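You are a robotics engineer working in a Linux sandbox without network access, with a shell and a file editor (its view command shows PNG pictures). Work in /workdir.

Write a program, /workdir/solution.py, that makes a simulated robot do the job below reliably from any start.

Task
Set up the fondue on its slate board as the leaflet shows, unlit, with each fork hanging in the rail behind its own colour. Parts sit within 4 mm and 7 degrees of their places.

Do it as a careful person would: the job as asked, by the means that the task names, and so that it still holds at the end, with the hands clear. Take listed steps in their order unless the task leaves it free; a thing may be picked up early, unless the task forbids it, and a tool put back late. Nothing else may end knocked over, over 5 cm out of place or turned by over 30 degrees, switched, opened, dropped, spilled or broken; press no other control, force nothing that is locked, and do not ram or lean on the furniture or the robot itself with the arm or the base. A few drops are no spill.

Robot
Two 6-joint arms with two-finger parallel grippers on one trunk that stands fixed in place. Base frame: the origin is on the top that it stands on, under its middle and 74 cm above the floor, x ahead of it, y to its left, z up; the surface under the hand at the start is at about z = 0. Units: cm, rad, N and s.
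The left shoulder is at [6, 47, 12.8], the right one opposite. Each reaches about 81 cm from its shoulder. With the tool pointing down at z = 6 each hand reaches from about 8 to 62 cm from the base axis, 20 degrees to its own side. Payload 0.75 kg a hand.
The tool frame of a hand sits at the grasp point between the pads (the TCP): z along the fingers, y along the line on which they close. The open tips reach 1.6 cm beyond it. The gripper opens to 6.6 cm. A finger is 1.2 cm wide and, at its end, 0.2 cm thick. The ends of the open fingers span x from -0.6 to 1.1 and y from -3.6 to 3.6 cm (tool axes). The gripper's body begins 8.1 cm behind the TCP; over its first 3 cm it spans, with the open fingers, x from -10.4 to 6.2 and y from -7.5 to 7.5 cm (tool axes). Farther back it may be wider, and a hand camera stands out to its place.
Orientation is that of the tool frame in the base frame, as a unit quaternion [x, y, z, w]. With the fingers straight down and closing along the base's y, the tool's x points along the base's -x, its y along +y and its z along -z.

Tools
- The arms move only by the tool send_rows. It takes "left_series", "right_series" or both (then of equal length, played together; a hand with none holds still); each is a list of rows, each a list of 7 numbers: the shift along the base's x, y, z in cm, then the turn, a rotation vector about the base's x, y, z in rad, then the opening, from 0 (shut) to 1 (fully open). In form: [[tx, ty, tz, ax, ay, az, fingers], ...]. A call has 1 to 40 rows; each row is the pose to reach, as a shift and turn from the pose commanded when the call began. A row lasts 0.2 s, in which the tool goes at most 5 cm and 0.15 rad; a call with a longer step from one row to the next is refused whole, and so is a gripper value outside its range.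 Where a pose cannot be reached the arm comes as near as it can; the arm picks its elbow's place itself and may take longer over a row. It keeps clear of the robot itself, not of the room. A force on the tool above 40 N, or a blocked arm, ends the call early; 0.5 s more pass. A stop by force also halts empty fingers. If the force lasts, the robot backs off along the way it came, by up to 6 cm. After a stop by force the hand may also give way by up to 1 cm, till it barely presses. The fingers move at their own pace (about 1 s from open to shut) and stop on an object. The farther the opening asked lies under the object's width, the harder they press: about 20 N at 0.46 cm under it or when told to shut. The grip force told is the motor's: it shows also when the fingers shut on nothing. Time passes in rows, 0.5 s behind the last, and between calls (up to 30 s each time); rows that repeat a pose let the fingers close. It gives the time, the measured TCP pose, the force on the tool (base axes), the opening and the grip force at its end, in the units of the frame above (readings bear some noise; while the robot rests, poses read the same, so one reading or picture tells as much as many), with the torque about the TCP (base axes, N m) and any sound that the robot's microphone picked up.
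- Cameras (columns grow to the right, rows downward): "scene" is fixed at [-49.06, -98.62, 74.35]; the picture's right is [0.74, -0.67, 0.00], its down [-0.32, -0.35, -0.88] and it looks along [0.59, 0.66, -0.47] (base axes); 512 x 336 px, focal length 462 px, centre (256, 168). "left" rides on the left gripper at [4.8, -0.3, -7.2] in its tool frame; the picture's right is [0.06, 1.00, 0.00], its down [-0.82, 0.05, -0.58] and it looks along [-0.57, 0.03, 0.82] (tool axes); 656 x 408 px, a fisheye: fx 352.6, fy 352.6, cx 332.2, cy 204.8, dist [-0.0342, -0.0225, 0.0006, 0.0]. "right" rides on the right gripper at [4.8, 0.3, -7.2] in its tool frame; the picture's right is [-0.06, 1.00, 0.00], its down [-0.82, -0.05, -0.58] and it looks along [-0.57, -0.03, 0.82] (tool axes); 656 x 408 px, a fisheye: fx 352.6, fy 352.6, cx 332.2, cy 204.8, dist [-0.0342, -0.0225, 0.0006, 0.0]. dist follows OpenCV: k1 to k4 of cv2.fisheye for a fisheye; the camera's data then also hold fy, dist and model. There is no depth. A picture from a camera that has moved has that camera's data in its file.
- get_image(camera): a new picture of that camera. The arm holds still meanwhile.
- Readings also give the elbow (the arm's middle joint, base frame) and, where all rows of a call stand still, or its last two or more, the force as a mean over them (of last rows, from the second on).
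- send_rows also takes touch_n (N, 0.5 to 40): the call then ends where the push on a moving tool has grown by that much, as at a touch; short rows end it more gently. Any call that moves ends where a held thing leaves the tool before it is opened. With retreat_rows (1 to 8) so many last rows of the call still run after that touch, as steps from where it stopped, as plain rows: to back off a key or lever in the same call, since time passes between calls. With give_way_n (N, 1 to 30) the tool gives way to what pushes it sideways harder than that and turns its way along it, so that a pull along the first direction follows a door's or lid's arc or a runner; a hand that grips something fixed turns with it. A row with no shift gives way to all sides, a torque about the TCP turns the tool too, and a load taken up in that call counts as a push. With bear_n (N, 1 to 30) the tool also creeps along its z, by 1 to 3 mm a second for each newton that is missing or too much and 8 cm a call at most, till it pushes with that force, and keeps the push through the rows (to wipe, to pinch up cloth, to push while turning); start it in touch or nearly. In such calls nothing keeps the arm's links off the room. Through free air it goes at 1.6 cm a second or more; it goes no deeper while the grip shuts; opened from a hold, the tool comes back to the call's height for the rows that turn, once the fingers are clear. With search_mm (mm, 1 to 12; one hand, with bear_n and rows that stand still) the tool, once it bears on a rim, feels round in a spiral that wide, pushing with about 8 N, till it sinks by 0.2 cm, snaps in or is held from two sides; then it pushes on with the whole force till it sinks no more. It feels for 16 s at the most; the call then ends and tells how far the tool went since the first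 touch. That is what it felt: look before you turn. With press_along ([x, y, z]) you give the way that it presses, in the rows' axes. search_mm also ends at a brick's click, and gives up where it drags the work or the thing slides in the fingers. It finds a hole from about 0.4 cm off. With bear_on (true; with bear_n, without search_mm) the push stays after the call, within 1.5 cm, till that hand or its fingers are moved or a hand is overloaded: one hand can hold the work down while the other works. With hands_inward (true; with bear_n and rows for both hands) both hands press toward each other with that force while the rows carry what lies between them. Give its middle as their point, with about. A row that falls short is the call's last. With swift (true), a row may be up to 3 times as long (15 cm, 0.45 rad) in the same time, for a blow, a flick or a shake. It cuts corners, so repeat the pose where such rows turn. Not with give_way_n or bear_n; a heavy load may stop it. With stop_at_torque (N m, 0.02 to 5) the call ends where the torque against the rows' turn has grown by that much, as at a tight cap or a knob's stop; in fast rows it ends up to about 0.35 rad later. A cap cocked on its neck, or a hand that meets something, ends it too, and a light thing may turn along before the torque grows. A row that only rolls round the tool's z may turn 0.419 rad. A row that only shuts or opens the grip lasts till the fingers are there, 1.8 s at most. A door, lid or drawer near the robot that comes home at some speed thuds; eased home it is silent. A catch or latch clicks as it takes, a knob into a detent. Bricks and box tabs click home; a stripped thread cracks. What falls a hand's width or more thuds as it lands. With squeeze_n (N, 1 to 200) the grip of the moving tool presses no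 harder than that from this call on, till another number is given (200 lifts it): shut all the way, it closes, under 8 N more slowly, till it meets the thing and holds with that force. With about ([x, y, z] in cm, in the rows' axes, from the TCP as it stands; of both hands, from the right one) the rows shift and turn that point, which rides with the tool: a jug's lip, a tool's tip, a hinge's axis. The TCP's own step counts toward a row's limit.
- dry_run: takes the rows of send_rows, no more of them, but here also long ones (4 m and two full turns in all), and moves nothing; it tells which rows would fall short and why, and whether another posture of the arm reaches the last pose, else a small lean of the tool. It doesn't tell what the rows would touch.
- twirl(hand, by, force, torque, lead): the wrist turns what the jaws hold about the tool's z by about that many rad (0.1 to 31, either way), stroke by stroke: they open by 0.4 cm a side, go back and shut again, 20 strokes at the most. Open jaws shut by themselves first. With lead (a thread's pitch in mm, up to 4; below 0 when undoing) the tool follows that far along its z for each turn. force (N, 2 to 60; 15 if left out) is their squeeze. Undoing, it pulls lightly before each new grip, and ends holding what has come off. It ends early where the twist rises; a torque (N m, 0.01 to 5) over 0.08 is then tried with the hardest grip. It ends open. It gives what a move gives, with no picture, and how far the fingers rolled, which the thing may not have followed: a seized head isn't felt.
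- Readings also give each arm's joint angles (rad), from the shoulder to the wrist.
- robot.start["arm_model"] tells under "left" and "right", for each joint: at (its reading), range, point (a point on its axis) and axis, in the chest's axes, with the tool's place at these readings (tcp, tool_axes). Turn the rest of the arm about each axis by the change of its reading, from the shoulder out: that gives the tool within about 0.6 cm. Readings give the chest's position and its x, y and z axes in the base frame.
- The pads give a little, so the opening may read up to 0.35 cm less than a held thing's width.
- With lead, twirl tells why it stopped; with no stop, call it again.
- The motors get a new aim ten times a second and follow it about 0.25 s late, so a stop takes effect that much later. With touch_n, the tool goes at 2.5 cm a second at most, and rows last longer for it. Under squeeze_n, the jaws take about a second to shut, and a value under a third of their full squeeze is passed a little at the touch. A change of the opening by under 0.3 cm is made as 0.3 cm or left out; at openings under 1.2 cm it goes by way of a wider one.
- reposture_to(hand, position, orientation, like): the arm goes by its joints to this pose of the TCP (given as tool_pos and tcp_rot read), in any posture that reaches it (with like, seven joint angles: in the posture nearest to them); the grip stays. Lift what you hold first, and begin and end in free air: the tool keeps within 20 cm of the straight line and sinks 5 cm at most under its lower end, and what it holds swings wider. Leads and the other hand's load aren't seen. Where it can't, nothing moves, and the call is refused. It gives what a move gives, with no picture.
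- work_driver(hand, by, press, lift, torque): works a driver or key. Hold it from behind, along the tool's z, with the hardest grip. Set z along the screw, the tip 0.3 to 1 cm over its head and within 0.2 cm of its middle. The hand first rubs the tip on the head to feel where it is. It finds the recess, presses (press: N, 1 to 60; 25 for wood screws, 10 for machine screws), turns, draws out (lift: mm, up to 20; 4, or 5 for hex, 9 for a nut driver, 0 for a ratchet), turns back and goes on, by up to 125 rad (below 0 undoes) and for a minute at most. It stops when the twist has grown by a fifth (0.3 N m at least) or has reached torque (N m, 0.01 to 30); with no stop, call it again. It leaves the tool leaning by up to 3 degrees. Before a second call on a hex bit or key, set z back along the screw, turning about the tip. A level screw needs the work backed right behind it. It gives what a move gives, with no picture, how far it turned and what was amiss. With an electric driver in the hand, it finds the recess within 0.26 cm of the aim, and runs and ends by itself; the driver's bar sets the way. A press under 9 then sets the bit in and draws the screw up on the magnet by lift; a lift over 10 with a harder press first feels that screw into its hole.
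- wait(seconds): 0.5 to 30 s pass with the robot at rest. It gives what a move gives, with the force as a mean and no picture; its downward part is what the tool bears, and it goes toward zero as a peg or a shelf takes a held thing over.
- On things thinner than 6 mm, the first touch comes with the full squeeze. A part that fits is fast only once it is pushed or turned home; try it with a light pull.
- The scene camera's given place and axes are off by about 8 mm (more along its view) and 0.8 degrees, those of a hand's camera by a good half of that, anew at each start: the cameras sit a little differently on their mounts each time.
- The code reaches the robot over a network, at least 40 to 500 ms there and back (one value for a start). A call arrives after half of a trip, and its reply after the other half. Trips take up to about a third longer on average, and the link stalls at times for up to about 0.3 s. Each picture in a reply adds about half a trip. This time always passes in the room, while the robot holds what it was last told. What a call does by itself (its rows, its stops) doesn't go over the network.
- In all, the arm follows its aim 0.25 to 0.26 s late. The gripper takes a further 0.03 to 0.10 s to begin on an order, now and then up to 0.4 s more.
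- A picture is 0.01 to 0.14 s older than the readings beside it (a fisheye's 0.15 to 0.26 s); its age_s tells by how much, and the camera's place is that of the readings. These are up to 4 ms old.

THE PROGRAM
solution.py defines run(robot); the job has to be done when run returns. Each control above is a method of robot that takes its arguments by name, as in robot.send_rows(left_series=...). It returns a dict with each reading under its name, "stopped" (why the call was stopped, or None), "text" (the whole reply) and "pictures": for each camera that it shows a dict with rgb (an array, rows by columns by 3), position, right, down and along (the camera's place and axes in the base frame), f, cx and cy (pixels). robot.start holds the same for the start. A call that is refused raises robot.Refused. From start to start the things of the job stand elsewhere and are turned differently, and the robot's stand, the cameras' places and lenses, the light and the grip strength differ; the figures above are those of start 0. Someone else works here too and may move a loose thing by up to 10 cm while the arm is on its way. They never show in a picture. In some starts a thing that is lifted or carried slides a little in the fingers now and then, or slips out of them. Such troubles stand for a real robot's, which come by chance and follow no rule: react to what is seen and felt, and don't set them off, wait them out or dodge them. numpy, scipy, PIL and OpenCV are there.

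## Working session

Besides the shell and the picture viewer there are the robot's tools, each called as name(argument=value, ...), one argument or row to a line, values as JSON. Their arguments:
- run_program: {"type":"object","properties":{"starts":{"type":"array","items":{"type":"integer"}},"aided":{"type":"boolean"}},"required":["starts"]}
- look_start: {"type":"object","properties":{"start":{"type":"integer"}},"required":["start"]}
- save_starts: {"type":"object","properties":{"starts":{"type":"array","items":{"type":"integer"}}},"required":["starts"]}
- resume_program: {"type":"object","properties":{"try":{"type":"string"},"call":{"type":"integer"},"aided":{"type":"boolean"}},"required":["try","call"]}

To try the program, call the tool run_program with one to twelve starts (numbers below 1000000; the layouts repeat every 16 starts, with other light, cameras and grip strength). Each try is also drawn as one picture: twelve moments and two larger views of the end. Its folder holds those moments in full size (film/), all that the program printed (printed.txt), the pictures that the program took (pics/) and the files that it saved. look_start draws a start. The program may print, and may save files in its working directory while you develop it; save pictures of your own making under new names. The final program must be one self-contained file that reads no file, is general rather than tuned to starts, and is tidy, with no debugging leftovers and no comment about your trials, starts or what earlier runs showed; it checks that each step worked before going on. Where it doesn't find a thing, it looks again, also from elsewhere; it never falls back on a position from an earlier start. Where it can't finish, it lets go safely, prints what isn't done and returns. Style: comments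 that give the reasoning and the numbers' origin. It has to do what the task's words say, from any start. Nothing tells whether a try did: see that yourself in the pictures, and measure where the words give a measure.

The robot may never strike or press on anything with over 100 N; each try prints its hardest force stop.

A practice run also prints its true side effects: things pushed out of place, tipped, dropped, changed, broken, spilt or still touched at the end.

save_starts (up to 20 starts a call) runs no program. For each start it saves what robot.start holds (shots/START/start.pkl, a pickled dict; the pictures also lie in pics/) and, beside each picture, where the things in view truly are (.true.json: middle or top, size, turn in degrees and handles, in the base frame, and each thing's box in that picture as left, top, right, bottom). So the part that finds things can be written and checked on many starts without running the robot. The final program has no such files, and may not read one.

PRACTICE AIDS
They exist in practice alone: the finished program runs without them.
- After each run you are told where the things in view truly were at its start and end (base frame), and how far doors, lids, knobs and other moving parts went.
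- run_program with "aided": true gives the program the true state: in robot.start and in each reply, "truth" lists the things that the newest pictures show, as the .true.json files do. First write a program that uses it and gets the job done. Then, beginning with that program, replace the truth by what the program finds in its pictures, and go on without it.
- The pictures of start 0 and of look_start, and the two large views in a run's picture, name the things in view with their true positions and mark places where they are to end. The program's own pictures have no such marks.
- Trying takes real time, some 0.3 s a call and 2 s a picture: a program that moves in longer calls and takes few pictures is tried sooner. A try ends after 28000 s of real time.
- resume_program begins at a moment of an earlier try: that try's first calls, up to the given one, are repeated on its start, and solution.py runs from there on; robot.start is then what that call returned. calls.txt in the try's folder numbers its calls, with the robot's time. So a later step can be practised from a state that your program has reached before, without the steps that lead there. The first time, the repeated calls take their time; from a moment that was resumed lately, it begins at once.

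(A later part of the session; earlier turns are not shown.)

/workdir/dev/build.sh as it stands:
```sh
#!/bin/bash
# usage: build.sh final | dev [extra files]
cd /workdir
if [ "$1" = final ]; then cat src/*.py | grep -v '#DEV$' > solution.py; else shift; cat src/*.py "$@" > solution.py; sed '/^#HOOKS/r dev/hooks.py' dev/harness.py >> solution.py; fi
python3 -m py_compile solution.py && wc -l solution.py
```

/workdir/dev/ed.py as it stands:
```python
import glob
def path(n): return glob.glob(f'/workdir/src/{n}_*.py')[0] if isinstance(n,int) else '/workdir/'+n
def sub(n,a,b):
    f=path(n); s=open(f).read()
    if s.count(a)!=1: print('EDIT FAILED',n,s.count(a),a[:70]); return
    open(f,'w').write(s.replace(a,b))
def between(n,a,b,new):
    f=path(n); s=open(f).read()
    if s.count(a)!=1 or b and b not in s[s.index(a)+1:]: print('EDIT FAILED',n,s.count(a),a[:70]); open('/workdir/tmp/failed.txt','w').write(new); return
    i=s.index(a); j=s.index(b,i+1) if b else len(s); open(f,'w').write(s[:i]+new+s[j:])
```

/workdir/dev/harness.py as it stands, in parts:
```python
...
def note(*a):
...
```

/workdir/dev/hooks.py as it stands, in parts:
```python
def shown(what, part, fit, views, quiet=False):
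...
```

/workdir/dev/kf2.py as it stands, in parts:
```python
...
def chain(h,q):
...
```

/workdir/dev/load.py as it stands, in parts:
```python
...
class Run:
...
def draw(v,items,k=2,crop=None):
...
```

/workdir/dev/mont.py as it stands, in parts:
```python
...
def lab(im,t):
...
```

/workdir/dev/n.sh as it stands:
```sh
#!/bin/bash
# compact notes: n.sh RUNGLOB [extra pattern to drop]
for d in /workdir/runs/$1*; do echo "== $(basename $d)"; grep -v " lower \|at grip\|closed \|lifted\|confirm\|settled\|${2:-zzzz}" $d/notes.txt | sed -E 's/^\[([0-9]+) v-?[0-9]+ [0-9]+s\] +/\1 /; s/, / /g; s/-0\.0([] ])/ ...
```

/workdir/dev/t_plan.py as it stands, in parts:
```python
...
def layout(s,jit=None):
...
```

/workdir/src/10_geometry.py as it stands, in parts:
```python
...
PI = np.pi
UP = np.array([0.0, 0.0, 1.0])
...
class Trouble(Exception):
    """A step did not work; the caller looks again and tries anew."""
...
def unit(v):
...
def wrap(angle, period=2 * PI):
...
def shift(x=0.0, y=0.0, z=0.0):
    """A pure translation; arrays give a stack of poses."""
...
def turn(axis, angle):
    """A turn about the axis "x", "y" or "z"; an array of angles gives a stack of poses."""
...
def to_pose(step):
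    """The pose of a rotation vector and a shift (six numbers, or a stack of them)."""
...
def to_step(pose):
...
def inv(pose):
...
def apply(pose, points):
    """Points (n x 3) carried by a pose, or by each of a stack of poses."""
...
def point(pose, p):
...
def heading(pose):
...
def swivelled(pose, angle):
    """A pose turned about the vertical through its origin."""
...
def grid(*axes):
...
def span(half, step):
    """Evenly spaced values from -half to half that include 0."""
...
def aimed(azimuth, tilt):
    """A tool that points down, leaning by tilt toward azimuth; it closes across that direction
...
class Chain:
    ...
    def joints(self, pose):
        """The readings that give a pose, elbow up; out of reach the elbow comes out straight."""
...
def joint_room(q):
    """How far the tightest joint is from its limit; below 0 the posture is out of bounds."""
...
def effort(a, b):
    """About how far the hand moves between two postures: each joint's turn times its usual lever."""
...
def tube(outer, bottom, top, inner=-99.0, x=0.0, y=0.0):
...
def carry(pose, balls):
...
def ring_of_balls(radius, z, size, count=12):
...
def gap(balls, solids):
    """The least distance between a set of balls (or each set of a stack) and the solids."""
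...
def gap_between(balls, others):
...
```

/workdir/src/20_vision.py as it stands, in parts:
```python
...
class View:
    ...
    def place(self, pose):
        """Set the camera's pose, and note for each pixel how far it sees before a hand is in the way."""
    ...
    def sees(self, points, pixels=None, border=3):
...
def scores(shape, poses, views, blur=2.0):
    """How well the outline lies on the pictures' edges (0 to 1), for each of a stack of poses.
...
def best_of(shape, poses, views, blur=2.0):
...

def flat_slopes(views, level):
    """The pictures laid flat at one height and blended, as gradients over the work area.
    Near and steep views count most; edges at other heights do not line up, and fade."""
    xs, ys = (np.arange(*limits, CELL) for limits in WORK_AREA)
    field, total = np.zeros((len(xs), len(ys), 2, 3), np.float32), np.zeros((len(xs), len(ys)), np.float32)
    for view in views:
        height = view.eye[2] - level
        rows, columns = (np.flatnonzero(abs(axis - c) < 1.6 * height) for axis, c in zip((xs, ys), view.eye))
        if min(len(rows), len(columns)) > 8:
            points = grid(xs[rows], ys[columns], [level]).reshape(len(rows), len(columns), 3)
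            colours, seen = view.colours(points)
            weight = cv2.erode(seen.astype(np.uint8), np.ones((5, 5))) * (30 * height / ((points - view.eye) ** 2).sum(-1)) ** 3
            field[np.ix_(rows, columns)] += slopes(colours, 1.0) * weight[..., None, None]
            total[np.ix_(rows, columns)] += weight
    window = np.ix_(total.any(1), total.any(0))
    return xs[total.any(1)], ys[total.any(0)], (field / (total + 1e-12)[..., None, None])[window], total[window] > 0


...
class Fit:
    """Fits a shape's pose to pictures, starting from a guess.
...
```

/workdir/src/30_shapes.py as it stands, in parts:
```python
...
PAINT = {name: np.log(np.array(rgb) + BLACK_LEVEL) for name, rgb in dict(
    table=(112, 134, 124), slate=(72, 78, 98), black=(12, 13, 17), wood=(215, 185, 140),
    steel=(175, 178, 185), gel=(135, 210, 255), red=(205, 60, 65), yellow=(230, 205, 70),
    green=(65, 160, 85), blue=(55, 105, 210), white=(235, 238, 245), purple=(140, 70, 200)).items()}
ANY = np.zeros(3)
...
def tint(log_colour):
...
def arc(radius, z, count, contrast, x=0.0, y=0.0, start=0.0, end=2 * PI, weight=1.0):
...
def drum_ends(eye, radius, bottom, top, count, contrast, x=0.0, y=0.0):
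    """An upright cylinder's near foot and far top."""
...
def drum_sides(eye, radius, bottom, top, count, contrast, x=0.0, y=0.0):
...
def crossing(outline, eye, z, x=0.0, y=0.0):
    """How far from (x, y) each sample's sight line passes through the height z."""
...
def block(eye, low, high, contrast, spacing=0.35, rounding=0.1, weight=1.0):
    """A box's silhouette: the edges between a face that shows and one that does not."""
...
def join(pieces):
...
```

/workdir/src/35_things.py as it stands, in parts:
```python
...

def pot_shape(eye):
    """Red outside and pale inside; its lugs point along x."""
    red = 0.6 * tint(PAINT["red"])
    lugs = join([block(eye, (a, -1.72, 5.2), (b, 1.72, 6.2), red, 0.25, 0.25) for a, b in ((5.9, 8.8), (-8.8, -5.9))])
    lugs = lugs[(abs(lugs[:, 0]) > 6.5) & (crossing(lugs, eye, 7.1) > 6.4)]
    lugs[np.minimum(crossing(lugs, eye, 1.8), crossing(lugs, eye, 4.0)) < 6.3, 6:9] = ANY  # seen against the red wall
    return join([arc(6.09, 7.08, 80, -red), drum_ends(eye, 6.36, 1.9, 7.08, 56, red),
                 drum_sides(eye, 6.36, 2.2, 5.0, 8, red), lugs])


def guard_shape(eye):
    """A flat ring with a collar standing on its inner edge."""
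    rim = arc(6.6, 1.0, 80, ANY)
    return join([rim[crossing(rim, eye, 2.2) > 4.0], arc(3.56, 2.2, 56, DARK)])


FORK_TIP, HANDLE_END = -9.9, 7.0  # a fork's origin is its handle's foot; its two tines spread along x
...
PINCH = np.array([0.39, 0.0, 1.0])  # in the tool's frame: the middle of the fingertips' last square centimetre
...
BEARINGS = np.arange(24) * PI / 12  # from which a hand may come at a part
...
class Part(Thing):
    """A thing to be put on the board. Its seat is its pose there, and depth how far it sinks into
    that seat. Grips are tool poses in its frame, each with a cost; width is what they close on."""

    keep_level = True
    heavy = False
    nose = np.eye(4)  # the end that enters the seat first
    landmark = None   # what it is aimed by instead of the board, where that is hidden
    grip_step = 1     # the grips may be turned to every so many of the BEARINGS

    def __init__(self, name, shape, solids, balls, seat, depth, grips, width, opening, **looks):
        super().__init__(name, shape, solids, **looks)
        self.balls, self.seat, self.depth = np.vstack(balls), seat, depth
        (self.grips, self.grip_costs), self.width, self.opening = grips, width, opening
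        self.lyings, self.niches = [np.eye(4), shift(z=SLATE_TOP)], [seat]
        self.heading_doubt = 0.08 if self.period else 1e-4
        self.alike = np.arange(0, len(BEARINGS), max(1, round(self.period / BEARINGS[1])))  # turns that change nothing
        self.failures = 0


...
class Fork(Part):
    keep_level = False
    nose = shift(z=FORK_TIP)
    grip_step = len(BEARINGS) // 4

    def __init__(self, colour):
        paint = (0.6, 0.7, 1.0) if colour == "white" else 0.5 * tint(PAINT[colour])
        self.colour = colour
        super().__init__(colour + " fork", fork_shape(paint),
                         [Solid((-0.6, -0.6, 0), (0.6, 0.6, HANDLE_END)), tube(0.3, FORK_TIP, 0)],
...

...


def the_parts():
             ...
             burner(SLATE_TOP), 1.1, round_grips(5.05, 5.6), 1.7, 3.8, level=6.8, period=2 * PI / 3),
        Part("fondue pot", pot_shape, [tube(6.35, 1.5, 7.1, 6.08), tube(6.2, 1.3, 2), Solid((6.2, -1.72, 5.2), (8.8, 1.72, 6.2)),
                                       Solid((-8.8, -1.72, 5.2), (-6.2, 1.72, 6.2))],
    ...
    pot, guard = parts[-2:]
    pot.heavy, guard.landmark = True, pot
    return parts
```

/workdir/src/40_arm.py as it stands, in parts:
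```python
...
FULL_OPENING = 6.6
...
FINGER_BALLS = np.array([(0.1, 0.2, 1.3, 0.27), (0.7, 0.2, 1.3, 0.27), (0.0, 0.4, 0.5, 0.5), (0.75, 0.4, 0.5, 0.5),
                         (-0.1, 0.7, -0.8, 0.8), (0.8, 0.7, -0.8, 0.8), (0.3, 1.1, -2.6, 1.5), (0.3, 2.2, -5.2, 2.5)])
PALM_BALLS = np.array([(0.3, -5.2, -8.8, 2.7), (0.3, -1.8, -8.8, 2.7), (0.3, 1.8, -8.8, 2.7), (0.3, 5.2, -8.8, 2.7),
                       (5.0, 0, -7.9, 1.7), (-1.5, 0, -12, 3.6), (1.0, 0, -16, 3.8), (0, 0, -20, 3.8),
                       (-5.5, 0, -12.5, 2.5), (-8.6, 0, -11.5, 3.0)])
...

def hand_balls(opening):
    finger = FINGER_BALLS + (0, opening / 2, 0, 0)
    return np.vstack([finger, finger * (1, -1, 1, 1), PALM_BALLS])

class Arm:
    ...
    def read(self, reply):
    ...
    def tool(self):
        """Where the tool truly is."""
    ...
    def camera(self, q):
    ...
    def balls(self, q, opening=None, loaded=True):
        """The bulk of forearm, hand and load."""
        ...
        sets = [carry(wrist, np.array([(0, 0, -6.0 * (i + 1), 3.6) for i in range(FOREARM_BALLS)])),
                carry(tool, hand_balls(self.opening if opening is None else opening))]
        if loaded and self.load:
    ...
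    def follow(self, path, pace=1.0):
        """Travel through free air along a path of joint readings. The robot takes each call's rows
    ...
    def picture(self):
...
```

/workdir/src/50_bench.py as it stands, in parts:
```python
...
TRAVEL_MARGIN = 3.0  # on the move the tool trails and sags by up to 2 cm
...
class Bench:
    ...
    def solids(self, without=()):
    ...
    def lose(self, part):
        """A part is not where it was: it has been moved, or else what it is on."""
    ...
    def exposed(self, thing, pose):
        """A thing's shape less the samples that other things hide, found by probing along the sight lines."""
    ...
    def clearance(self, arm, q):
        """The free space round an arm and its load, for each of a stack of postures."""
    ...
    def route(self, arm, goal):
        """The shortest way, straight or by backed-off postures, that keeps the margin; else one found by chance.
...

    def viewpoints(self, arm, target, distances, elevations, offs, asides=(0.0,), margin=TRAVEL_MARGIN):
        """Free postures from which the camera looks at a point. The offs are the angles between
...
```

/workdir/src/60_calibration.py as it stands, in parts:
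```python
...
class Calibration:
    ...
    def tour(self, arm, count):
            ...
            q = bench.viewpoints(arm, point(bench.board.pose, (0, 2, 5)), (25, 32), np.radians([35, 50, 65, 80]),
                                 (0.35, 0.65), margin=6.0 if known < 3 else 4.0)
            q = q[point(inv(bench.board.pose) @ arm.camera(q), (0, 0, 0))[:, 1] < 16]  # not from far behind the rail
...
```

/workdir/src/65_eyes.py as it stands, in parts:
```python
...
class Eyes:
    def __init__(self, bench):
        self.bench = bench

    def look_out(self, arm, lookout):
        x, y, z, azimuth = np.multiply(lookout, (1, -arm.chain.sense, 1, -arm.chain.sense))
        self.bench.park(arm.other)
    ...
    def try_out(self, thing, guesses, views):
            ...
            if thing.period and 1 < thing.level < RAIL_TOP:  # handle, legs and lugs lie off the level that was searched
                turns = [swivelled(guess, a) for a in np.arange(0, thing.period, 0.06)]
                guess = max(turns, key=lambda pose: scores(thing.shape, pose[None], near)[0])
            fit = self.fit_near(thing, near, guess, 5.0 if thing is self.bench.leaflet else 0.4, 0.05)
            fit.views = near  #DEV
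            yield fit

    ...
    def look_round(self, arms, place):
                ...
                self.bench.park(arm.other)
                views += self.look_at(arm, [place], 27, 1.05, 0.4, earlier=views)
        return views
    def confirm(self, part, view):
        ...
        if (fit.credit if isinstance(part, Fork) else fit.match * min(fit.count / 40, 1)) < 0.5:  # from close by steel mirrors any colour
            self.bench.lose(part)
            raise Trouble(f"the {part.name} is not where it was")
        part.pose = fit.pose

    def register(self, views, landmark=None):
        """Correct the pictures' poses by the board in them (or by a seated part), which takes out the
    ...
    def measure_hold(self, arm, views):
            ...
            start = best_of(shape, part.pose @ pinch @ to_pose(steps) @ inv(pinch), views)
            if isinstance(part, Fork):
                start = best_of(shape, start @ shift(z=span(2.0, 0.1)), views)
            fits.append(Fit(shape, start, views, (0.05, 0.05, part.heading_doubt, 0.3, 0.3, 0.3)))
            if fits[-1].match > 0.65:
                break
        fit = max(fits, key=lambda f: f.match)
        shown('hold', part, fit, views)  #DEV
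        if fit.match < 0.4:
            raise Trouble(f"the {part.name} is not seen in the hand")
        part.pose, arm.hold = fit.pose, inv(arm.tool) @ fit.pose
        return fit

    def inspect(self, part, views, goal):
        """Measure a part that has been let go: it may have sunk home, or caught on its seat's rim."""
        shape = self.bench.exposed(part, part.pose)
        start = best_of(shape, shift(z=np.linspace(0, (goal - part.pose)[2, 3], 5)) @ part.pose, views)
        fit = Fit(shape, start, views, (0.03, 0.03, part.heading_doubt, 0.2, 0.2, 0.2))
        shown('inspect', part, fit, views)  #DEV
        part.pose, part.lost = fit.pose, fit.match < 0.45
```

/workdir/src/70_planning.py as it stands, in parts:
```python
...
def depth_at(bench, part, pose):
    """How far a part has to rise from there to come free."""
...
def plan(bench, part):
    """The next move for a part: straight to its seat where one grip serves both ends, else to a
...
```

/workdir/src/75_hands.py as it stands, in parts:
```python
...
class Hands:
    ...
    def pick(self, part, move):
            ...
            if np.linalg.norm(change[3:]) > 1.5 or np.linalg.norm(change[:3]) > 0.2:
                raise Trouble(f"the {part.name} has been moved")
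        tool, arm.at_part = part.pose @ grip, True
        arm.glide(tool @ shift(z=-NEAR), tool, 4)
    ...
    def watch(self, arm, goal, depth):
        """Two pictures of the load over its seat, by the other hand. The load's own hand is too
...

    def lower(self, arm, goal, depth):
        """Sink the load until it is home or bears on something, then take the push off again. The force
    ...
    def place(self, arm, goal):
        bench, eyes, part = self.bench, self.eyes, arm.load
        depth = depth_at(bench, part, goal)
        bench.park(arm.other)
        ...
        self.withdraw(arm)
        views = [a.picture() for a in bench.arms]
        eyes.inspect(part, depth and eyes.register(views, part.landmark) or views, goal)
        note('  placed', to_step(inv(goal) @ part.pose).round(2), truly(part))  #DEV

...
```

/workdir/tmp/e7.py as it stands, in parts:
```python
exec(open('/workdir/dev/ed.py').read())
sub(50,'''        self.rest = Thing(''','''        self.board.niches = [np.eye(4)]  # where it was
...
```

View /workdir/tmp/a.png

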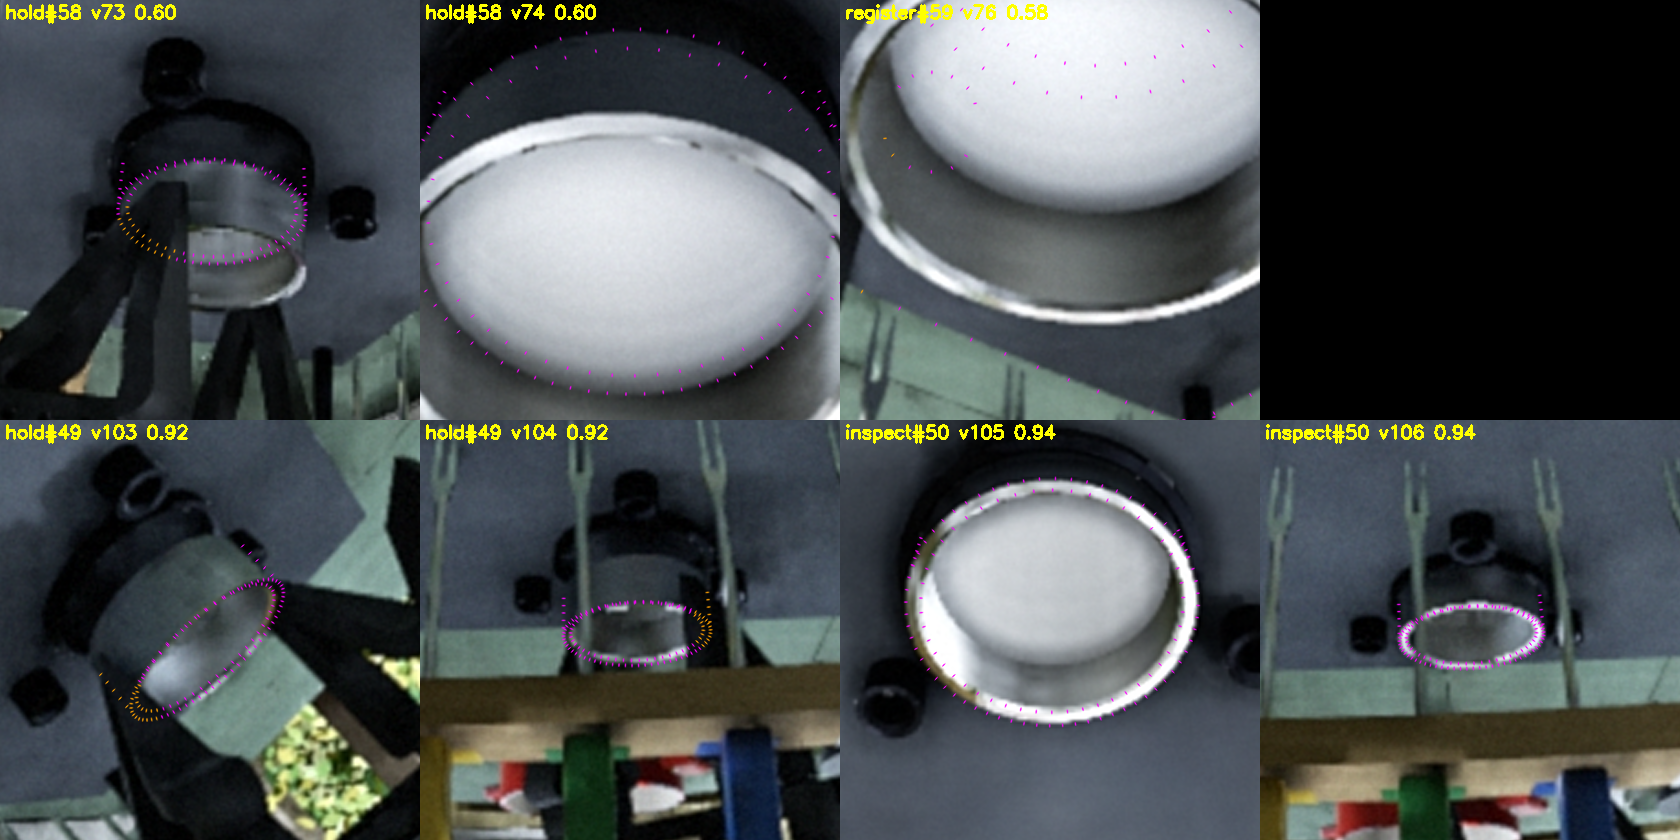

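```bash
cd /workdir; export OMP_NUM_THREADS=1; cat > tmp/e8.py <<'E'
exec(open('/workdir/dev/ed.py').read())
between(35,'def pot_shape(eye):','def guard_shape','''def pot_shape(eye):
    """Red outside and pale inside; its lugs point along x. From close by, gloss pales its outer edges."""
    red = 0.6 * tint(PAINT["red"])
    outer = ANY if eye[2] < 100 else red
    lugs = join([block(eye, (a, -1.72, 5.2), (b, 1.72, 6.2), outer, 0.25, 0.25) for a, b in ((5.9, 8.8), (-8.8, -5.9))])
    lugs = lugs[(abs(lugs[:, 0]) > 6.5) & (crossing(lugs, eye, 7.1) > 6.4)]
    return join([arc(6.09, 7.1, 80, -red), drum_ends(eye, 6.36, 1.9, 7.1, 56, outer),
                 drum_sides(eye, 6.36, 2.2, 5.0, 8, outer), lugs])


''')
sub(35,'tube(6.2, 1.3, 2), Solid','tube(6.2, 1.3, 2), tube(4.2, 0, 2), Solid')
sub(35,'''    grip_step = 1  ''','''    elevation = 0.75  # from which it is best seen over its seat
    grip_step = 1  ''')
sub(35,'''    nose = shift(z=FORK_TIP)
''','''    nose = shift(z=FORK_TIP)
    elevation = 0.55
''')
sub(35,'''    pot.heavy, guard.landmark = True, pot
''','''    pot.heavy, pot.elevation = True, 1.15  # its lugs only stand out from above
    guard.landmark = pot
''')
between(50,'    def viewpoints(',None,'''    def viewpoints(self, arm, target, distances, elevations, rolls, margin=TRAVEL_MARGIN):
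        """Free postures from which the camera looks at a point. The picture spans 0.03 to 1.2 rad off
        the tool's z, and from 0.45 rad on the fingers hide its sides; the point is put at 0.35 or 0.6."""
        azimuth, distance, elevation, roll, off = grid(BEARINGS, distances, elevations, rolls, (0.35, 0.6)).T
        q = arm.chain.joints(shift(*target) @ aimed(azimuth, PI / 2 - elevation) @ turn("z", roll) @ shift(z=-distance)
                             @ turn("y", off) @ shift(*-arm.mount[:3, 3]))
        q = q[joint_room(q) > 0]
        return q[self.clearance(arm, q) > margin]


''')
sub(60,'''(0.35, 0.65), margin''','''span(0.7, 0.7), margin''')
sub(20,'''def flat_slopes(''','''def best_turn(shape, pose, views, half):
    """The best turn of a pose about its own axis. Each is judged alone, as other edges face the eye."""
    return max(pose @ turn("z", span(half, 0.05)), key=lambda turned: scores(shape, turned[None], views)[0])


def flat_slopes(''')
sub(65,'''                turns = [swivelled(guess, a) for a in np.arange(0, thing.period, 0.06)]
                guess = max(turns, key=lambda pose: scores(thing.shape, pose[None], near)[0])
''','''                guess = best_turn(thing.shape, guess, near, thing.period / 2)
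''')
sub(65,'''            fit.views = near  #DEV
''','''            fit.credit *= min(fit.count / (0.6 * len(near) * len(edges)), 1)  # a few edges match easily by chance
            fit.views = near  #DEV
''')
sub(65,'''        self.bench = bench

''','''        self.bench = bench
        self.used = []  # where pictures have been taken from since the last step that worked

''')
sub(65,'''self.look_at(arm, [place], 27, 1.05, 0.4, earlier=views)''','''self.look_at(arm, [place, *place + ring_of_balls(8, 0, 0, 6)[:, :3]], 27, 1.1, earlier=views)''')
between(65,'    def register(',None,'''    def register(self, view, landmark=None):
        """Correct a picture's pose by the board in it (or by a seated part), which takes out the
        calibration's last millimetres. Returns whether that shows where it should."""
        board = self.bench.board
        thing, pose = (landmark, board.pose @ landmark.seat) if landmark else (board, board.pose)
        fit = Fit(self.bench.exposed(thing, pose), pose, [view], (0.005,) * 3 + (0.2,) * 3)
        good = (fit.match - 0.45) * fit.count > 5 and np.linalg.norm((fit.pose - pose)[:2, 3]) < 0.7
        if not good or fit.match < 0.6 or np.linalg.norm((fit.pose - pose)[:3, 3]) > 0.5: shown('register', thing, fit, [view])  #DEV
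        if good:
            view.place(pose @ inv(fit.pose) @ view.pose)
        return good

    def hidden(self, arm, q, target):
        """From which of these postures a point is out of the picture, or behind a thing or a hand."""
        cameras = arm.camera(q)
        x, y, z = point(inv(cameras), target).T
        eyes, which = np.unique(cameras[:, :3, 3].round(1), axis=0, return_inverse=True)
        probes = np.pad(target + (eyes - target)[:, None] * np.linspace(0.1, 0.9, 16)[:, None], ((0, 0), (0, 0), (0, 1)))
        room = np.minimum(gap(probes, self.bench.solids([arm.other.load])),
                          gap_between(probes, arm.other.balls(arm.other.q, loaded=False)))
        fingers = carry(arm.chain.tool(q), finger_balls(FULL_OPENING))
        room = np.minimum(room[which.ravel()], gap_between(probes[which.ravel()], fingers))
        return (room < 0.3) | (abs(np.arctan2(x, z)) > 0.85) | (abs(np.arctan2(y, z)) > 0.56)

    def look_at(self, arm, targets, distance, elevation, keep_clear=None, earlier=()):
        """Take a picture of some points (aiming at the first) from as nearly that distance and elevation
        as can be had, across the earlier pictures, and not from where looking has been in vain."""
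        bench = self.bench
        arm.grip, arm.opening = 1.0, FULL_OPENING
        q = bench.viewpoints(arm, targets[0], distance * np.array([1, 1.25, 1.6, 2.0]), elevation + span(0.3, 0.3), span(2.8, 0.7))
        if keep_clear is not None:
            q = q[gap_between(arm.balls(q), keep_clear) > TRAVEL_MARGIN]
        eyes = arm.camera(q)[:, :3, 3]
        sight = unit(eyes - targets[0])
        cost = np.linalg.norm(eyes - targets[0], axis=1) / distance
        for view in earlier:  # the error of a crossing grows as its sight lines close up
            cost /= np.maximum(abs(unit(sight[:, :2]) @ unit(np.cross(UP, view.eye - targets[0]))[:2]), 0.15)
        for eye in self.used:
            cost += 0.5 * (np.linalg.norm(eyes - eye, axis=1) < 5)
        hidden = [self.hidden(arm, q, target) for target in targets]
        cost += (abs(np.arcsin(sight[:, 2]) - elevation) + 3 * hidden[0] + 5 * np.mean(hidden, 0)
                 + 0.05 / (joint_room(q) + 0.1) + effort(q, arm.q) / 300)
        for i in np.argsort(cost)[:40:8]:
            path = bench.route(arm, q[i])
            if path is not None:
                note('    view', len(q), cost[i], np.array(hidden)[:, i].astype(int), np.linalg.norm(eyes[i] - targets[0]).round(), np.arcsin(sight[i, 2]), np.degrees(np.arctan2(sight[i, 1], sight[i, 0])).round(), q[i, 5].round(1))  #DEV
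                arm.follow(path)
                self.used.append(eyes[i])
                return [arm.picture()]
        return []

    def measure_hold(self, arm, views):
        """Find how the load sits in the hand. The pads fix it along their closing line (the tool's y),
        but it may have slid across that line or swung about it."""
        part = arm.load
        shape, fits = self.bench.exposed(part, part.pose), []
        grip = inv(arm.hold)
        pinch = shift(*point(grip, PINCH)) @ turn("z", np.arctan2(-grip[0, 1], grip[1, 1]))  # in the part's frame
        for swing, slide in ((0.06, 0.2), (0.4, 1.0)):
            steps = grid(span(swing / 3, 0.03), span(swing, 0.02), [0], span(slide, 0.2), [0], span(slide / 2, 0.2))
            start = best_of(shape, part.pose @ pinch @ to_pose(steps) @ inv(pinch), views)
            if isinstance(part, Fork):
                start = best_of(shape, start @ shift(z=span(0.6 + slide, 0.1)), views)
            elif part.period:
                start = best_turn(shape, Fit(shape, start, views, (0.05, 0.05, 0.01, 0.3, 0.3, 0.3)).pose, views, 0.25)
            fits.append(Fit(shape, start, views, (0.05, 0.05, part.heading_doubt, 0.3, 0.3, 0.3)))
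            if fits[-1].match > 0.7:
                break
        fit = fits[-1] if fits[-1].match > fits[0].match + 0.03 else fits[0]
        shown('hold', part, fit, views)  #DEV
        pinched = gap(carry(inv(fit.pose) @ arm.tool, finger_balls(arm.opening)), part.solids) < 0.6
        if fit.match < 0.45 or fit.count < 40 or not pinched:
            raise Trouble(f"the {part.name} is not seen in the hand")
        part.pose, arm.hold = fit.pose, inv(arm.tool) @ fit.pose

    def inspect(self, part, goal):
        """Measure a part that has been let go: it may have sunk home, or caught on its seat's rim.
        Depth is told poorly, so it counts as home if that explains the pictures about as well."""
        views = [arm.picture() for arm in self.bench.arms]
        views = [view for view in views if goal[2, 3] > 1 and self.register(view, part.landmark)] or views
        shape = self.bench.exposed(part, part.pose)
        start = best_of(shape, shift(z=np.linspace(0, (goal - part.pose)[2, 3], 5)) @ part.pose, views)
        free = Fit(shape, start, views, (0.03, 0.03, part.heading_doubt, 0.2, 0.2, 0.2))
        home = Fit(shape, goal @ turn("z", heading(inv(goal) @ free.pose)), views, (0.003, 0.003, part.heading_doubt, 0.08, 0.08, 0.01))
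        fit = home if home.match > free.match - 0.06 else free
        note('    free', free.match, to_step(inv(goal) @ free.pose).round(2), 'home', home.match, len(views))  #DEV
        shown('inspect', part, fit, views)  #DEV
        part.pose = fit.pose
        if fit.match < 0.45:
            self.bench.lose(part)
        self.used.clear()


''')
sub(40,'''def hand_balls(opening):
    finger = FINGER_BALLS + (0, opening / 2, 0, 0)
    return np.vstack([finger, finger * (1, -1, 1, 1), PALM_BALLS])''','''def finger_balls(opening):
    finger = FINGER_BALLS + (0, opening / 2, 0, 0)
    return np.vstack([finger, finger * (1, -1, 1, 1)])''')
sub(40,'''carry(tool, hand_balls(self.opening if opening is None else opening))]''','''carry(tool, finger_balls(self.opening if opening is None else opening)), carry(tool, PALM_BALLS)]''')
between(75,'''        if isinstance(part, Fork):
            sight =''','    def lower(','''        if isinstance(part, Fork):
            distance, targets = 17, [*np.outer((2, 0.3, 6, 11, 17), UP), *ring_of_balls(2.5, 0.3, 0, 3)[:, :3]]
        else:
            radius = np.hypot(*part.balls[0, :2]) + 1
            distance, targets = 17 + radius, [(0, 0, depth + part.level + 1.5), *ring_of_balls(radius + 1, depth + part.level, 0, 8)[:, :3]]
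        views = []
        for taken in range(4):
            if len(views) < 2 and (views or taken < 2):
                views += [view for view in eyes.look_at(arm.other, apply(goal, targets), distance, part.elevation, bulk, views)
                          if eyes.register(view, part.landmark)]
        if not views:
            self.bench.board.lost = True
            raise Trouble("the board is not where it was")
        if len(views) < 2:
            raise Trouble(f"there is no clear view of the {part.name}")
        return views

''')
sub(75,'''        views = [a.picture() for a in bench.arms]
        eyes.inspect(part, depth and eyes.register(views, part.landmark) or views, goal)
''','''        self.eyes.inspect(part, goal)
''')
sub(75,'''        bench, eyes, part = self.bench, self.eyes, arm.load
        depth = depth_at''','''        bench, part = self.bench, arm.load
        depth = depth_at''')
sub(75,'''> 0.2:
                raise Trouble(f"the {part.name} has been moved")''','''> 0.2:
                bench.lose(part)
                raise Trouble(f"the {part.name} has been moved")''')
E
python3 tmp/e8.py; dev/build.sh dev; cat dev/resume.py; grep -n "hand_balls" src/* | head
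```

```text
2021 solution.py
# usage: resume.py RUN [CALL]  -> tmp/resume.py (defines resumed(robot) and a run that goes on with the work)
import pickle,sys,base64
L=pickle.load(open(sys.argv[1]+'/log.pkl','rb'))
if len(sys.argv)<3:
    print({k:[a['load'] for a in c['arms'] if a['load']] for k,c in L['checkpoints'].items()}); sys.exit()
blob=base64.b64encode(pickle.dumps((L['start'],L['checkpoints'][int(sys.argv[2])]))).decode()
open('/workdir/tmp/resume.py','w').write(f'''
def resumed(robot):
    import base64
    start, c = _pickle.loads(base64.b64decode("{blob}"))
    now = robot.start; robot.start = start; _LOG['start'] = start
    job = Job(robot); bench = job.bench; bench.unexplored = []
    T = {{t.name: t for t in bench.things}}
    for n, p in c['poses'].items(): T[n].pose = p; T[n].lost, T[n].fallen = c['flags'][n] if 'flags' in c else (p is None, False)
    for a, s in zip(bench.arms, c['arms']):
        a.set_errors(s['errors']); a.command, a.grip, a.hold, a.held_width = s['command'], s['grip'], s['hold'], s['held_width']
        a.load = T.get(s['load']); a.read(now if 'left_tool_pos' in now else robot.wait(seconds=0.5))
    _LOG['errors'] = {{a.side: a.errors.copy() for a in bench.arms}}; _LOG['board'] = bench.board.pose
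    return job
''')
```

```bash
cd /workdir; export OMP_NUM_THREADS=1; cat > dev/t_views.py <<'E'
# for each layout: the helper's two views for each move (no pictures)
__name__='x'
exec(open('/workdir/dev/t_plan.py').read())
class V: pass
def _follow(a,path,pace=1): a.q=path[-1]
def _pic(a): v=V(); v.eye=a.camera(a.q)[:3,3]; return v
Arm.follow=_follow; Arm.picture=_pic; Eyes.register=lambda *a:True
for s in eval(sys.argv[1]):
    b=layout(s); t0=time.time(); out=[]; e=Eyes(b); h=Hands(b,e)
    forks=sorted(b.parts[:6],key=lambda f:-np.linalg.norm((b.board.pose@f.seat)[:3,3]-b.arms[1].chain.shoulder))
    for p in forks+b.parts[6:]:
        for i in range(3):
            for a in b.arms: a.q=a.parked
            m=plan(b,p); a=m.arm; d=depth_at(b,p,m.goal); got=[]
            if d:
                a.load,a.hold,a.opening=p,inv(m.grip),p.width; p.pose=shift(z=d+1.2)@m.goal; a.q=a.chain.joints(p.pose@m.grip); e.used.clear()
                note=lambda _,n,c,hid,dist,el,az,q6: got.append((c,hid,dist,el,az))
                try: h.watch(a,m.goal,d)
                except Trouble as t: out.append('TROUBLE')
                if len(got)>1: out.append(p.name.split()[0 if isinstance(p,Fork) else -1][:3]+':'+'/'.join(f"{g[2]:.0f}e{g[3]*10:.0f}"+('h'+''.join(map(str,np.flatnonzero(g[1]))) if g[1].any() else '') for g in got)+f"x{abs(wrap(got[0][4]-got[1][4],360)):.0f}")
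            a.load=None; p.pose=m.goal; er=inv(b.board.pose@p.seat)@m.goal
            if np.linalg.norm(er[:3,3])<.1 and (not p.period or abs(wrap(heading(er),p.period))<.01): break
    print(s,f'{time.time()-t0:.0f}s',*out,flush=True)
E
python3 dev/t_views.py "(11,14,0)" & python3 dev/t_views.py "(15,6,3)"; wait
```

```text
15 17s red:21e5/17e2x60 yel:21e5/21e5x75 gre:21e5/21e5x60 blu:21e5/21e5x90 whi:21e5/21e5x60 pur:21e5/21e5x60 hol:25e4h4/32e10h12x105 tin:31e4h7/31e10h34x90 reg:25e4h6/32e10h238x90 sta:37e7h1/29e7h56x75 pot:23e8/23e8h67x60 gua:24e7h6/30e7h7x45
11 21s red:21e5/21e5x60 red:21e5/21e8x45 yel:21e5/21e5x60 yel:21e5/34e5x45 gre:21e5/27e5x75 blu:21e5/27e5x75 whi:27e5/34e5x60 pur:27e5/34e5x60 hol:25e7h4/20e4h3x30 tin:24e7h1/19e4h8x30 reg:25e7h1/25e4h6x105 sta:23e4/23e4x60 pot:23e11h2/23e8h2x45 gua:24e4/24e7h4x60
6 16s red:21e5/21e5x45 yel:27e5/21e5x75 gre:27e5/21e2x60 blu:27e5/27e2x60 whi:27e5/27e2x60 pur:27e5/34e2h6x60 hol:25e4/25e4h5x45 tin:24e7h8/24e4h6x120 reg:25e7h1/25e4h6x105 sta:23e7/23e4x60 pot:23e8h6/23e8h6x45 gua:24e7/24e4x75
14 19s red:21e5/17e2x45 red:21e5/27e5x45 yel:27e5/34e5x60 gre:27e5/34e5x60 blu:27e5/27e5h6x60 whi:27e5/27e5h6x60 pur:27e5/34e2h6x60 hol:20e4h6/25e4h2x75 tin:31e7/24e4h5x120 reg:20e4/25e4h6x105 sta:23e4/29e7h6x45 pot:23e11h6/23e8h6x30 gua:30e7/24e4x90
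3 21s red:21e5/27e5x45 red:21e5/34e5x45 yel:21e5/27e5x75 gre:21e5/27e5x75 blu:21e5/27e5x75 whi:27e5/27e5h6x60 pur:27e5/27e5h6x60 hol:32e7/20e4h67x60 tin:24e7h1/19e4h78x45 reg:25e7h1/25e4h56x90 sta:23e7/23e4x60 pot:23e8h3/23e8h23x45 gua:24e7/24e7h7x60
0 20s red:21e5/21e5x30 red:21e5/27e5x45 yel:21e5/21e5x45 yel:21e5/27e5x45 gre:21e5/27e2x60 blu:21e5/27e2x60 whi:27e5/27e2x60 pur:27e2/27e2x60 hol:32e7/25e4h7x120 tin:31e7/24e4h4x120 reg:25e7h1/25e4h6x105 sta:23e4/29e4h7x60 pot:23e8h6/23e8h6x45 gua:24e7/24e4x90
```

```bash
cd /workdir; python3 - <<'E'
exec(open('/workdir/dev/ed.py').read())
sub(65,"cost += (abs(np.arcsin","cost += (2 * abs(np.arcsin")
E
dev/build.sh dev
```

```text
2021 solution.py
```

run_program(
  starts=[11,14,16,20],
  aided=true,
)

```text
start 11: the program ran to its end; ended at 1431 s after 1103 calls; force stops 0; side effects: none; picture: runs/020_start11/film.png
truly, at the start (base frame, cm): fondue board middle [37.2, 2.0, 6.3], turned -92.0 degrees; burner holder middle [13.5, 17.6, 1.1], turned 117.0 degrees; fuel tin middle [17.1, -0.3, 1.6], turned 174.0 degrees; flame regulator middle [10.3, -15.6, 0.9], turned -91.0 degrees; pot stand middle [21.9, 29.7, 3.5], turned -96.0 degrees; fondue pot middle [46.1, 33.1, 3.6], turned 156.0 degrees; splash guard middle [22.9, 50.9, 1.1], turned -141.0 degrees; fondue fork middle [30.7, -31.0, 1.8], turned -120.0 degrees; fondue fork middle [37.0, -20.1, 1.8], turned -120.0 degrees; fondue fork middle [26.5, -38.3, 1.8], turned -120.0 degrees; fondue fork middle [34.9, -23.7, 1.8], turned -120.0 degrees; fondue fork middle [28.6, -34.7, 1.8], turned -120.0 degrees; fondue fork middle [32.8, -27.4, 1.8], turned -120.0 degrees; fork rest middle [32.9, -29.8, 0.8], turned -120.0 degrees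; leaflet middle [63.5, -21.1, 13.3], turned -80.0 degrees
truly, at the end (base frame, cm): fondue board middle [37.2, 2.0, 6.3], turned -92.0 degrees; burner holder middle [35.1, 2.1, 2.5], turned 40.0 degrees; fuel tin middle [35.1, 2.1, 3.4], turned -128.0 degrees; flame regulator middle [32.4, 2.1, 5.0], turned 178.0 degrees; pot stand middle [35.0, 2.1, 4.9], turned 148.0 degrees; fondue pot middle [35.1, 2.1, 11.3], turned 89.0 degrees; splash guard middle [35.1, 2.1, 15.2], turned 9.0 degrees; fondue fork middle [45.9, 11.7, 11.3], turned -92.0 degrees; fondue fork middle [45.8, 7.7, 11.3], turned -92.0 degrees; fondue fork middle [45.6, 3.6, 11.3], turned -92.0 degrees; fondue fork middle [45.5, -0.3, 11.3], turned -92.0 degrees; fondue fork middle [45.3, -4.3, 11.3], turned -92.0 degrees; fondue fork middle [45.3, -8.3, 11.3], turned -92.0 degrees; fork rest middle [32.9, -29.8, 0.8], turned -120.0 degrees
Setback: the splash guard is not where it was.
The fondue is set up.

start 14: the program ran to its end; ended at 1405 s after 1097 calls; force stops 0; side effects: none; picture: runs/020_start14/film.png
truly, at the start (base frame, cm): fondue board middle [41.4, -1.5, 6.3], turned -94.0 degrees; burner holder middle [14.7, -12.8, 1.1], turned 95.0 degrees; fuel tin middle [25.6, -0.9, 1.6], turned -95.0 degrees; flame regulator middle [16.0, -1.4, 0.9], turned -109.0 degrees; pot stand middle [18.2, 18.7, 3.5], turned 27.0 degrees; fondue pot middle [49.9, 29.4, 3.6], turned 20.0 degrees; splash guard middle [28.1, 41.1, 1.1], turned -48.0 degrees; fondue fork middle [28.7, -37.2, 1.8], turned -106.0 degrees; fondue fork middle [32.1, -25.1, 1.8], turned -106.0 degrees; fondue fork middle [26.4, -45.3, 1.8], turned -106.0 degrees; fondue fork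 middle [30.9, -29.1, 1.8], turned -106.0 degrees; fondue fork middle [27.5, -41.2, 1.8], turned -106.0 degrees; fondue fork middle [29.8, -33.2, 1.8], turned -106.0 degrees; fork rest middle [30.5, -35.5, 0.8], turned -106.0 degrees; leaflet middle [67.4, -35.3, 13.3], turned -86.0 degrees
truly, at the end (base frame, cm): fondue board middle [41.4, -1.5, 6.3], turned -94.0 degrees; burner holder middle [39.2, -1.3, 2.5], turned -15.0 degrees; fuel tin middle [39.2, -1.3, 3.4], turned -83.0 degrees; flame regulator middle [36.5, -1.3, 5.0], turned 177.0 degrees; pot stand middle [39.2, -1.4, 4.9], turned -94.0 degrees; fondue pot middle [39.1, -1.4, 11.3], turned -95.0 degrees; splash guard middle [39.1, -1.5, 15.2], turned 157.0 degrees; fondue fork middle [50.3, 7.9, 11.3], turned -94.0 degrees; fondue fork middle [50.1, 3.9, 11.3], turned -94.0 degrees; fondue fork middle [49.9, 0.0, 11.3], turned -94.0 degrees; fondue fork middle [49.6, -4.0, 11.3], turned -94.0 degrees; fondue fork middle [49.4, -8.0, 11.3], turned -94.0 degrees; fondue fork middle [49.1, -12.0, 11.3], turned -94.0 degrees; fork rest middle [30.5, -35.5, 0.8], turned -106.0 degrees
The fondue is set up.

start 16: the program ran to its end; ended at 1674 s after 1147 calls; force stops 0; side effects: none; picture: runs/020_start16/film.png
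truly, at the start (base frame, cm): fondue board middle [41.3, 3.6, 6.3], turned -89.0 degrees; burner holder middle [13.3, 4.3, 1.1], turned -38.0 degrees; fuel tin middle [25.7, 3.4, 1.6], turned 113.0 degrees; flame regulator middle [22.5, -9.7, 0.9], turned -116.0 degrees; pot stand middle [36.6, 27.4, 3.5], turned -95.0 degrees; fondue pot middle [54.8, 33.8, 3.6], turned -109.0 degrees; splash guard middle [27.8, 49.7, 1.1], turned 148.0 degrees; fondue fork middle [34.3, -33.7, 1.8], turned -89.0 degrees; fondue fork middle [34.0, -21.1, 1.8], turned -89.0 degrees; fondue fork middle [34.5, -42.1, 1.8], turned -89.0 degrees; fondue fork middle [34.1, -25.3, 1.8], turned -89.0 degrees; fondue fork middle [34.4, -37.9, 1.8], turned -89.0 degrees; fondue fork middle [34.2, -29.5, 1.8], turned -89.0 degrees; fork rest middle [35.6, -31.5, 0.8], turned -89.0 degrees; leaflet middle [70.8, -31.2, 13.3], turned -83.0 degrees
truly, at the end (base frame, cm): fondue board middle [41.3, 3.6, 6.3], turned -89.0 degrees; burner holder middle [39.0, 3.5, 2.5], turned 24.0 degrees; fuel tin middle [39.0, 3.6, 3.4], turned 84.0 degrees; flame regulator middle [36.4, 3.5, 5.0], turned -178.0 degrees; pot stand middle [39.0, 3.5, 4.9], turned 151.0 degrees; fondue pot middle [39.0, 3.6, 11.3], turned -89.0 degrees; splash guard middle [39.0, 3.7, 15.2], turned -47.0 degrees; fondue fork middle [49.5, 13.8, 11.3], turned -89.0 degrees; fondue fork middle [49.6, 9.7, 11.3], turned -82.0 degrees; fondue fork middle [49.7, 5.7, 11.3], turned -88.0 degrees; fondue fork middle [49.8, 1.7, 11.3], turned -89.0 degrees; fondue fork middle [49.8, -2.3, 11.3], turned -88.0 degrees; fondue fork middle [49.9, -6.2, 11.3], turned -88.0 degrees; fork rest middle [35.6, -31.5, 0.8], turned -89.0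 degrees
Setback: the red fork is nowhere in sight.
The fondue is set up.

start 20: the program ran to its end; ended at 1462 s after 1029 calls; force stops 0; side effects: none; picture: runs/020_start20/film.png
truly, at the start (base frame, cm): fondue board middle [41.5, -10.5, 6.3], turned -91.0 degrees; burner holder middle [19.6, -1.9, 1.1], turned -173.0 degrees; fuel tin middle [18.5, 11.6, 1.6], turned -99.0 degrees; flame regulator middle [18.7, -22.6, 0.9], turned -68.0 degrees; pot stand middle [29.5, 13.5, 3.5], turned -85.0 degrees; fondue pot middle [53.6, 22.6, 3.6], turned 152.0 degrees; splash guard middle [23.4, 29.8, 1.1], turned -12.0 degrees; fondue fork middle [41.5, -46.5, 1.8], turned -73.0 degrees; fondue fork middle [37.9, -34.4, 1.8], turned -73.0 degrees; fondue fork middle [43.9, -54.5, 1.8], turned -73.0 degrees; fondue fork middle [39.1, -38.4, 1.8], turned -73.0 degrees; fondue fork middle [42.7, -50.5, 1.8], turned -73.0 degrees; fondue fork middle [40.3, -42.4, 1.8], turned -73.0 degrees; fork rest middle [42.2, -44.1, 0.8], turned -73.0 degrees; leaflet middle [67.3, -36.3, 13.3], turned -90.0 degrees
truly, at the end (base frame, cm): fondue board middle [41.5, -10.5, 6.3], turned -91.0 degrees; burner holder middle [39.4, -10.5, 2.5], turned -146.0 degrees; fuel tin middle [39.4, -10.4, 3.4], turned 180.0 degrees; flame regulator middle [36.8, -10.4, 5.0], turned 179.0 degrees; pot stand middle [39.4, -10.4, 4.9], turned -91.0 degrees; fondue pot middle [39.4, -10.5, 11.3], turned 89.0 degrees; splash guard middle [23.4, 29.8, 1.1], turned -12.0 degrees; fondue fork middle [50.1, -0.6, 11.3], turned -90.0 degrees; fondue fork middle [50.0, -4.5, 11.3], turned -90.0 degrees; fondue fork middle [50.0, -8.5, 11.3], turned -90.0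 degrees; fondue fork middle [50.0, -12.6, 11.3], turned -90.0 degrees; fondue fork middle [49.9, -16.6, 11.3], turned -90.0 degrees; fondue fork middle [49.9, -20.6, 11.3], turned -90.0 degrees; fork rest middle [42.2, -44.1, 0.8], turned -73.0 degrees
Setback: the splash guard is nowhere in sight.
Setback: the splash guard is nowhere in sight.
Setback: the splash guard is nowhere in sight.
Setback: the splash guard is nowhere in sight.
Setback: the splash guard is nowhere in sight.
Setback: the splash guard is nowhere in sight.
Setback: the splash guard is nowhere in sight.
Setback: the splash guard is nowhere in sight.
Not in place: splash guard.
```

```bash
cd /workdir; export OMP_NUM_THREADS=1; cat > dev/searches.py <<'E'
exec(open('/workdir/dev/load.py').read())
L=pickle.load(open('runs/'+sys.argv[1]+'/log.pkl','rb'))
for k,f in enumerate(L['fits']):
    if sys.argv[2] in f['name']: print(k,f['what'].split()[0],f['views'],f['pose'][:3,3].round(1),round(np.degrees(heading(f['pose']))),f['count'],round(f['match'],2),f['credit'] and round(f['credit'],2))
E
python3 dev/searches.py 020_start20 guard; python3 dev/searches.py 020_start16 "red fork"; python3 dev/searches.py 020_start11 guard; dev/n.sh 020_start16 "search\|view\|inspect" | sed -n 2,32p | cut -c1-100
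```

```text
6 search [46, 43] [ 35.5 -33.8   1.8] 92 228 0.61 0.61
14 search [46, 43] [ 35.5 -33.8   1.8] 92 228 0.61 0.61
15 search [66, 63] [ 35.5 -33.8   1.8] 92 228 0.67 0.67
16 confirm [68] [ 35.3 -34.    1.8] 92 61 0.84 0.84
17 confirm [69] [ 35.3 -33.9   1.8] 92 58 0.91 0.91
18 hold [70, 71] [49.7  1.7 24.3] 92 198 0.67 None
19 hold [73, 74] [49.4  1.3 23.6] 92 201 0.79 None
20 inspect [75, 76] [49.8  1.5 12.8] 91 159 0.72 None
21 confirm [77] [50.3  1.6 12.9] 92 58 0.95 0.95
22 confirm [78] [50.1  1.5 13. ] 92 60 1.0 1.0
23 hold [79, 80] [48.9 13.4 23.8] 92 197 0.7 None
24 inspect [81, 82] [49.3 13.5 12.8] 91 145 0.68 None
12 search [41, 42] [22.9 50.8 -0. ] 0 238 0.97 0.97
68 confirm [126] [23.  50.8  0. ] 0 82 0.99 0.99
69 confirm [127] [23.  50.8  0. ] 0 76 1.0 1.0
70 hold [128, 129] [35.2  1.9 15.9] 148 234 0.8 None
72 inspect [131] [35.3  1.9 14.5] 148 136 0.87 None
73 confirm [132] [35.3  2.2 14.5] 148 78 0.55 0.55
74 confirm [133] [35.4  2.3 14.5] 148 74 0.53 0.35
75 hold [134, 135] [34.9  1.8 16. ] 148 236 0.75 None
77 inspect [137] [35.1  2.  14.5] 148 136 0.86 None
78 confirm [138] [35.4  2.5 14.5] 148 77 0.48 0.48
80 search [140, 141] [35.3  2.1 14.1] -92 261 0.87 0.87
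57 calib [0 3 5 7 7 9 13 15 17 19 22 25 33 36 37 39 41 42] [] .852 [41.179 3.254 -1.545] [-.016 .002
184 TROUBLE the red fork is nowhere in sight
222 MOVE red fork right 5.803 tilt 90 0 [2.0 8.4 12.8]
251 hold#18 198 .67  turn [-.02 0 0] nose [.1 .06 .25]
262 lowered 9.687 9.68 TRUE [1.94 8.17 21.1] 1
274 hold#19 201 .79  turn [.03 .01 0] nose [-.15 .2 .03]
301 lowered -.086 -.086 TRUE [2.05 8.47 11.3] 0
311 free .736 [.02 0 0 .02 -.16 0] home .723 2
311 placed [0 0 0 .01 -.14 0] TRUE [2.05 8.47 11.3] 0
311 MOVE red fork left 1.943 tilt 80 0 [-10 8.4 12.8]
350 hold#23 197 .7  turn [.02 -.01 0] nose [-.37 .08 -.24]
378 lowered -.027 -.027 TRUE [-10.06 8.28 11.4] 0
388 free .701 [0 -.01 0 .02 -.05 -.06] home .676 2
388 placed [0 0 0 -.01 -.02 0] TRUE [-10.06 8.38 11.3] 0
388 MOVE yellow fork right 6.866 tilt 80 0 [2.0 8.4 12.8]
417 hold#27 184 .74  turn [0 .01 0] nose [-.03 .17 .13]
440 lowered .073 .073 TRUE [2.05 8.37 11.5] 1
450 free .73 [0 0 .01 -.01 -.04 -.07] home .73 2
450 placed [0 0 .01 0 -.04 0] TRUE [2.05 8.37 11.3] 1
450 MOVE yellow fork left 2.857 tilt 90 0 [-6.0 8.4 12.8]
488 hold#31 191 .68  turn [-.01 0 0] nose [-.54 -.06 -.25]
516 lowered -.026 -.026 TRUE [-5.95 8.41 11.3] 7
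526 register#32 0 0  turn [0 0 0] nose [0 0 0]
526 free .876 [0 .01 0 .11 -.1 -.14] home .83 1
526 placed [0 0 0 0 -.01 0] TRUE [-5.95 8.41 11.3] 7
526 MOVE green fork right 4.098 tilt 90 0 [-2.0 8.4 12.8]
556 hold#36 207 .72  turn [.01 -.01 0] nose [.19 .18 .02]
584 lowered -.126 -.126 TRUE [-1.95 8.44 11.3] 1
594 free .601 [0 -.02 0 -.01 -.01 -.18] home .571 2
594 placed [0 0 0 -.01 .03 0] TRUE [-1.95 8.44 11.3] 1
594 MOVE blue fork right 3.544 tilt 90 0 [2.0 8.4 12.8]
```

```bash
cd /workdir; export OMP_NUM_THREADS=1; cat > dev/stack.py <<'E'
import cv2,numpy as np,sys
I=[cv2.imread(f'/workdir/tmp/{n}.png') for n in sys.argv[1:]]; w=max(i.shape[1] for i in I)
cv2.imwrite('/workdir/tmp/a.png',np.vstack([np.pad(i,((0,0),(0,w-i.shape[1]),(0,0))) for i in I]))
E
python3 - <<'E'
exec(open('/workdir/dev/load.py').read())
R=Run('runs/020_start20'); P=shift(23.4,29.8); ims=[]
for i in range(16,50):
    v=R.view(i)
    if v.sees(apply(P,ring_of_balls(6,1,0)[:,:3])).all(): ims.append(lab(draw(v,[(guard_shape,P)],2,(400,380)),f'v{i}'))
cv2.imwrite('tmp/b.png',np.hstack(ims[:4])[...,::-1])
E
K=2.2 C="(400,480)" N=4 python3 dev/fits.py runs/020_start16 6 31; cp tmp/a.png tmp/c.png; K=1.4 C="(400,380)" N=4 python3 dev/fits.py runs/020_start11 70 71 72; python3 dev/stack.py b c a
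```

```text
(no output)
```

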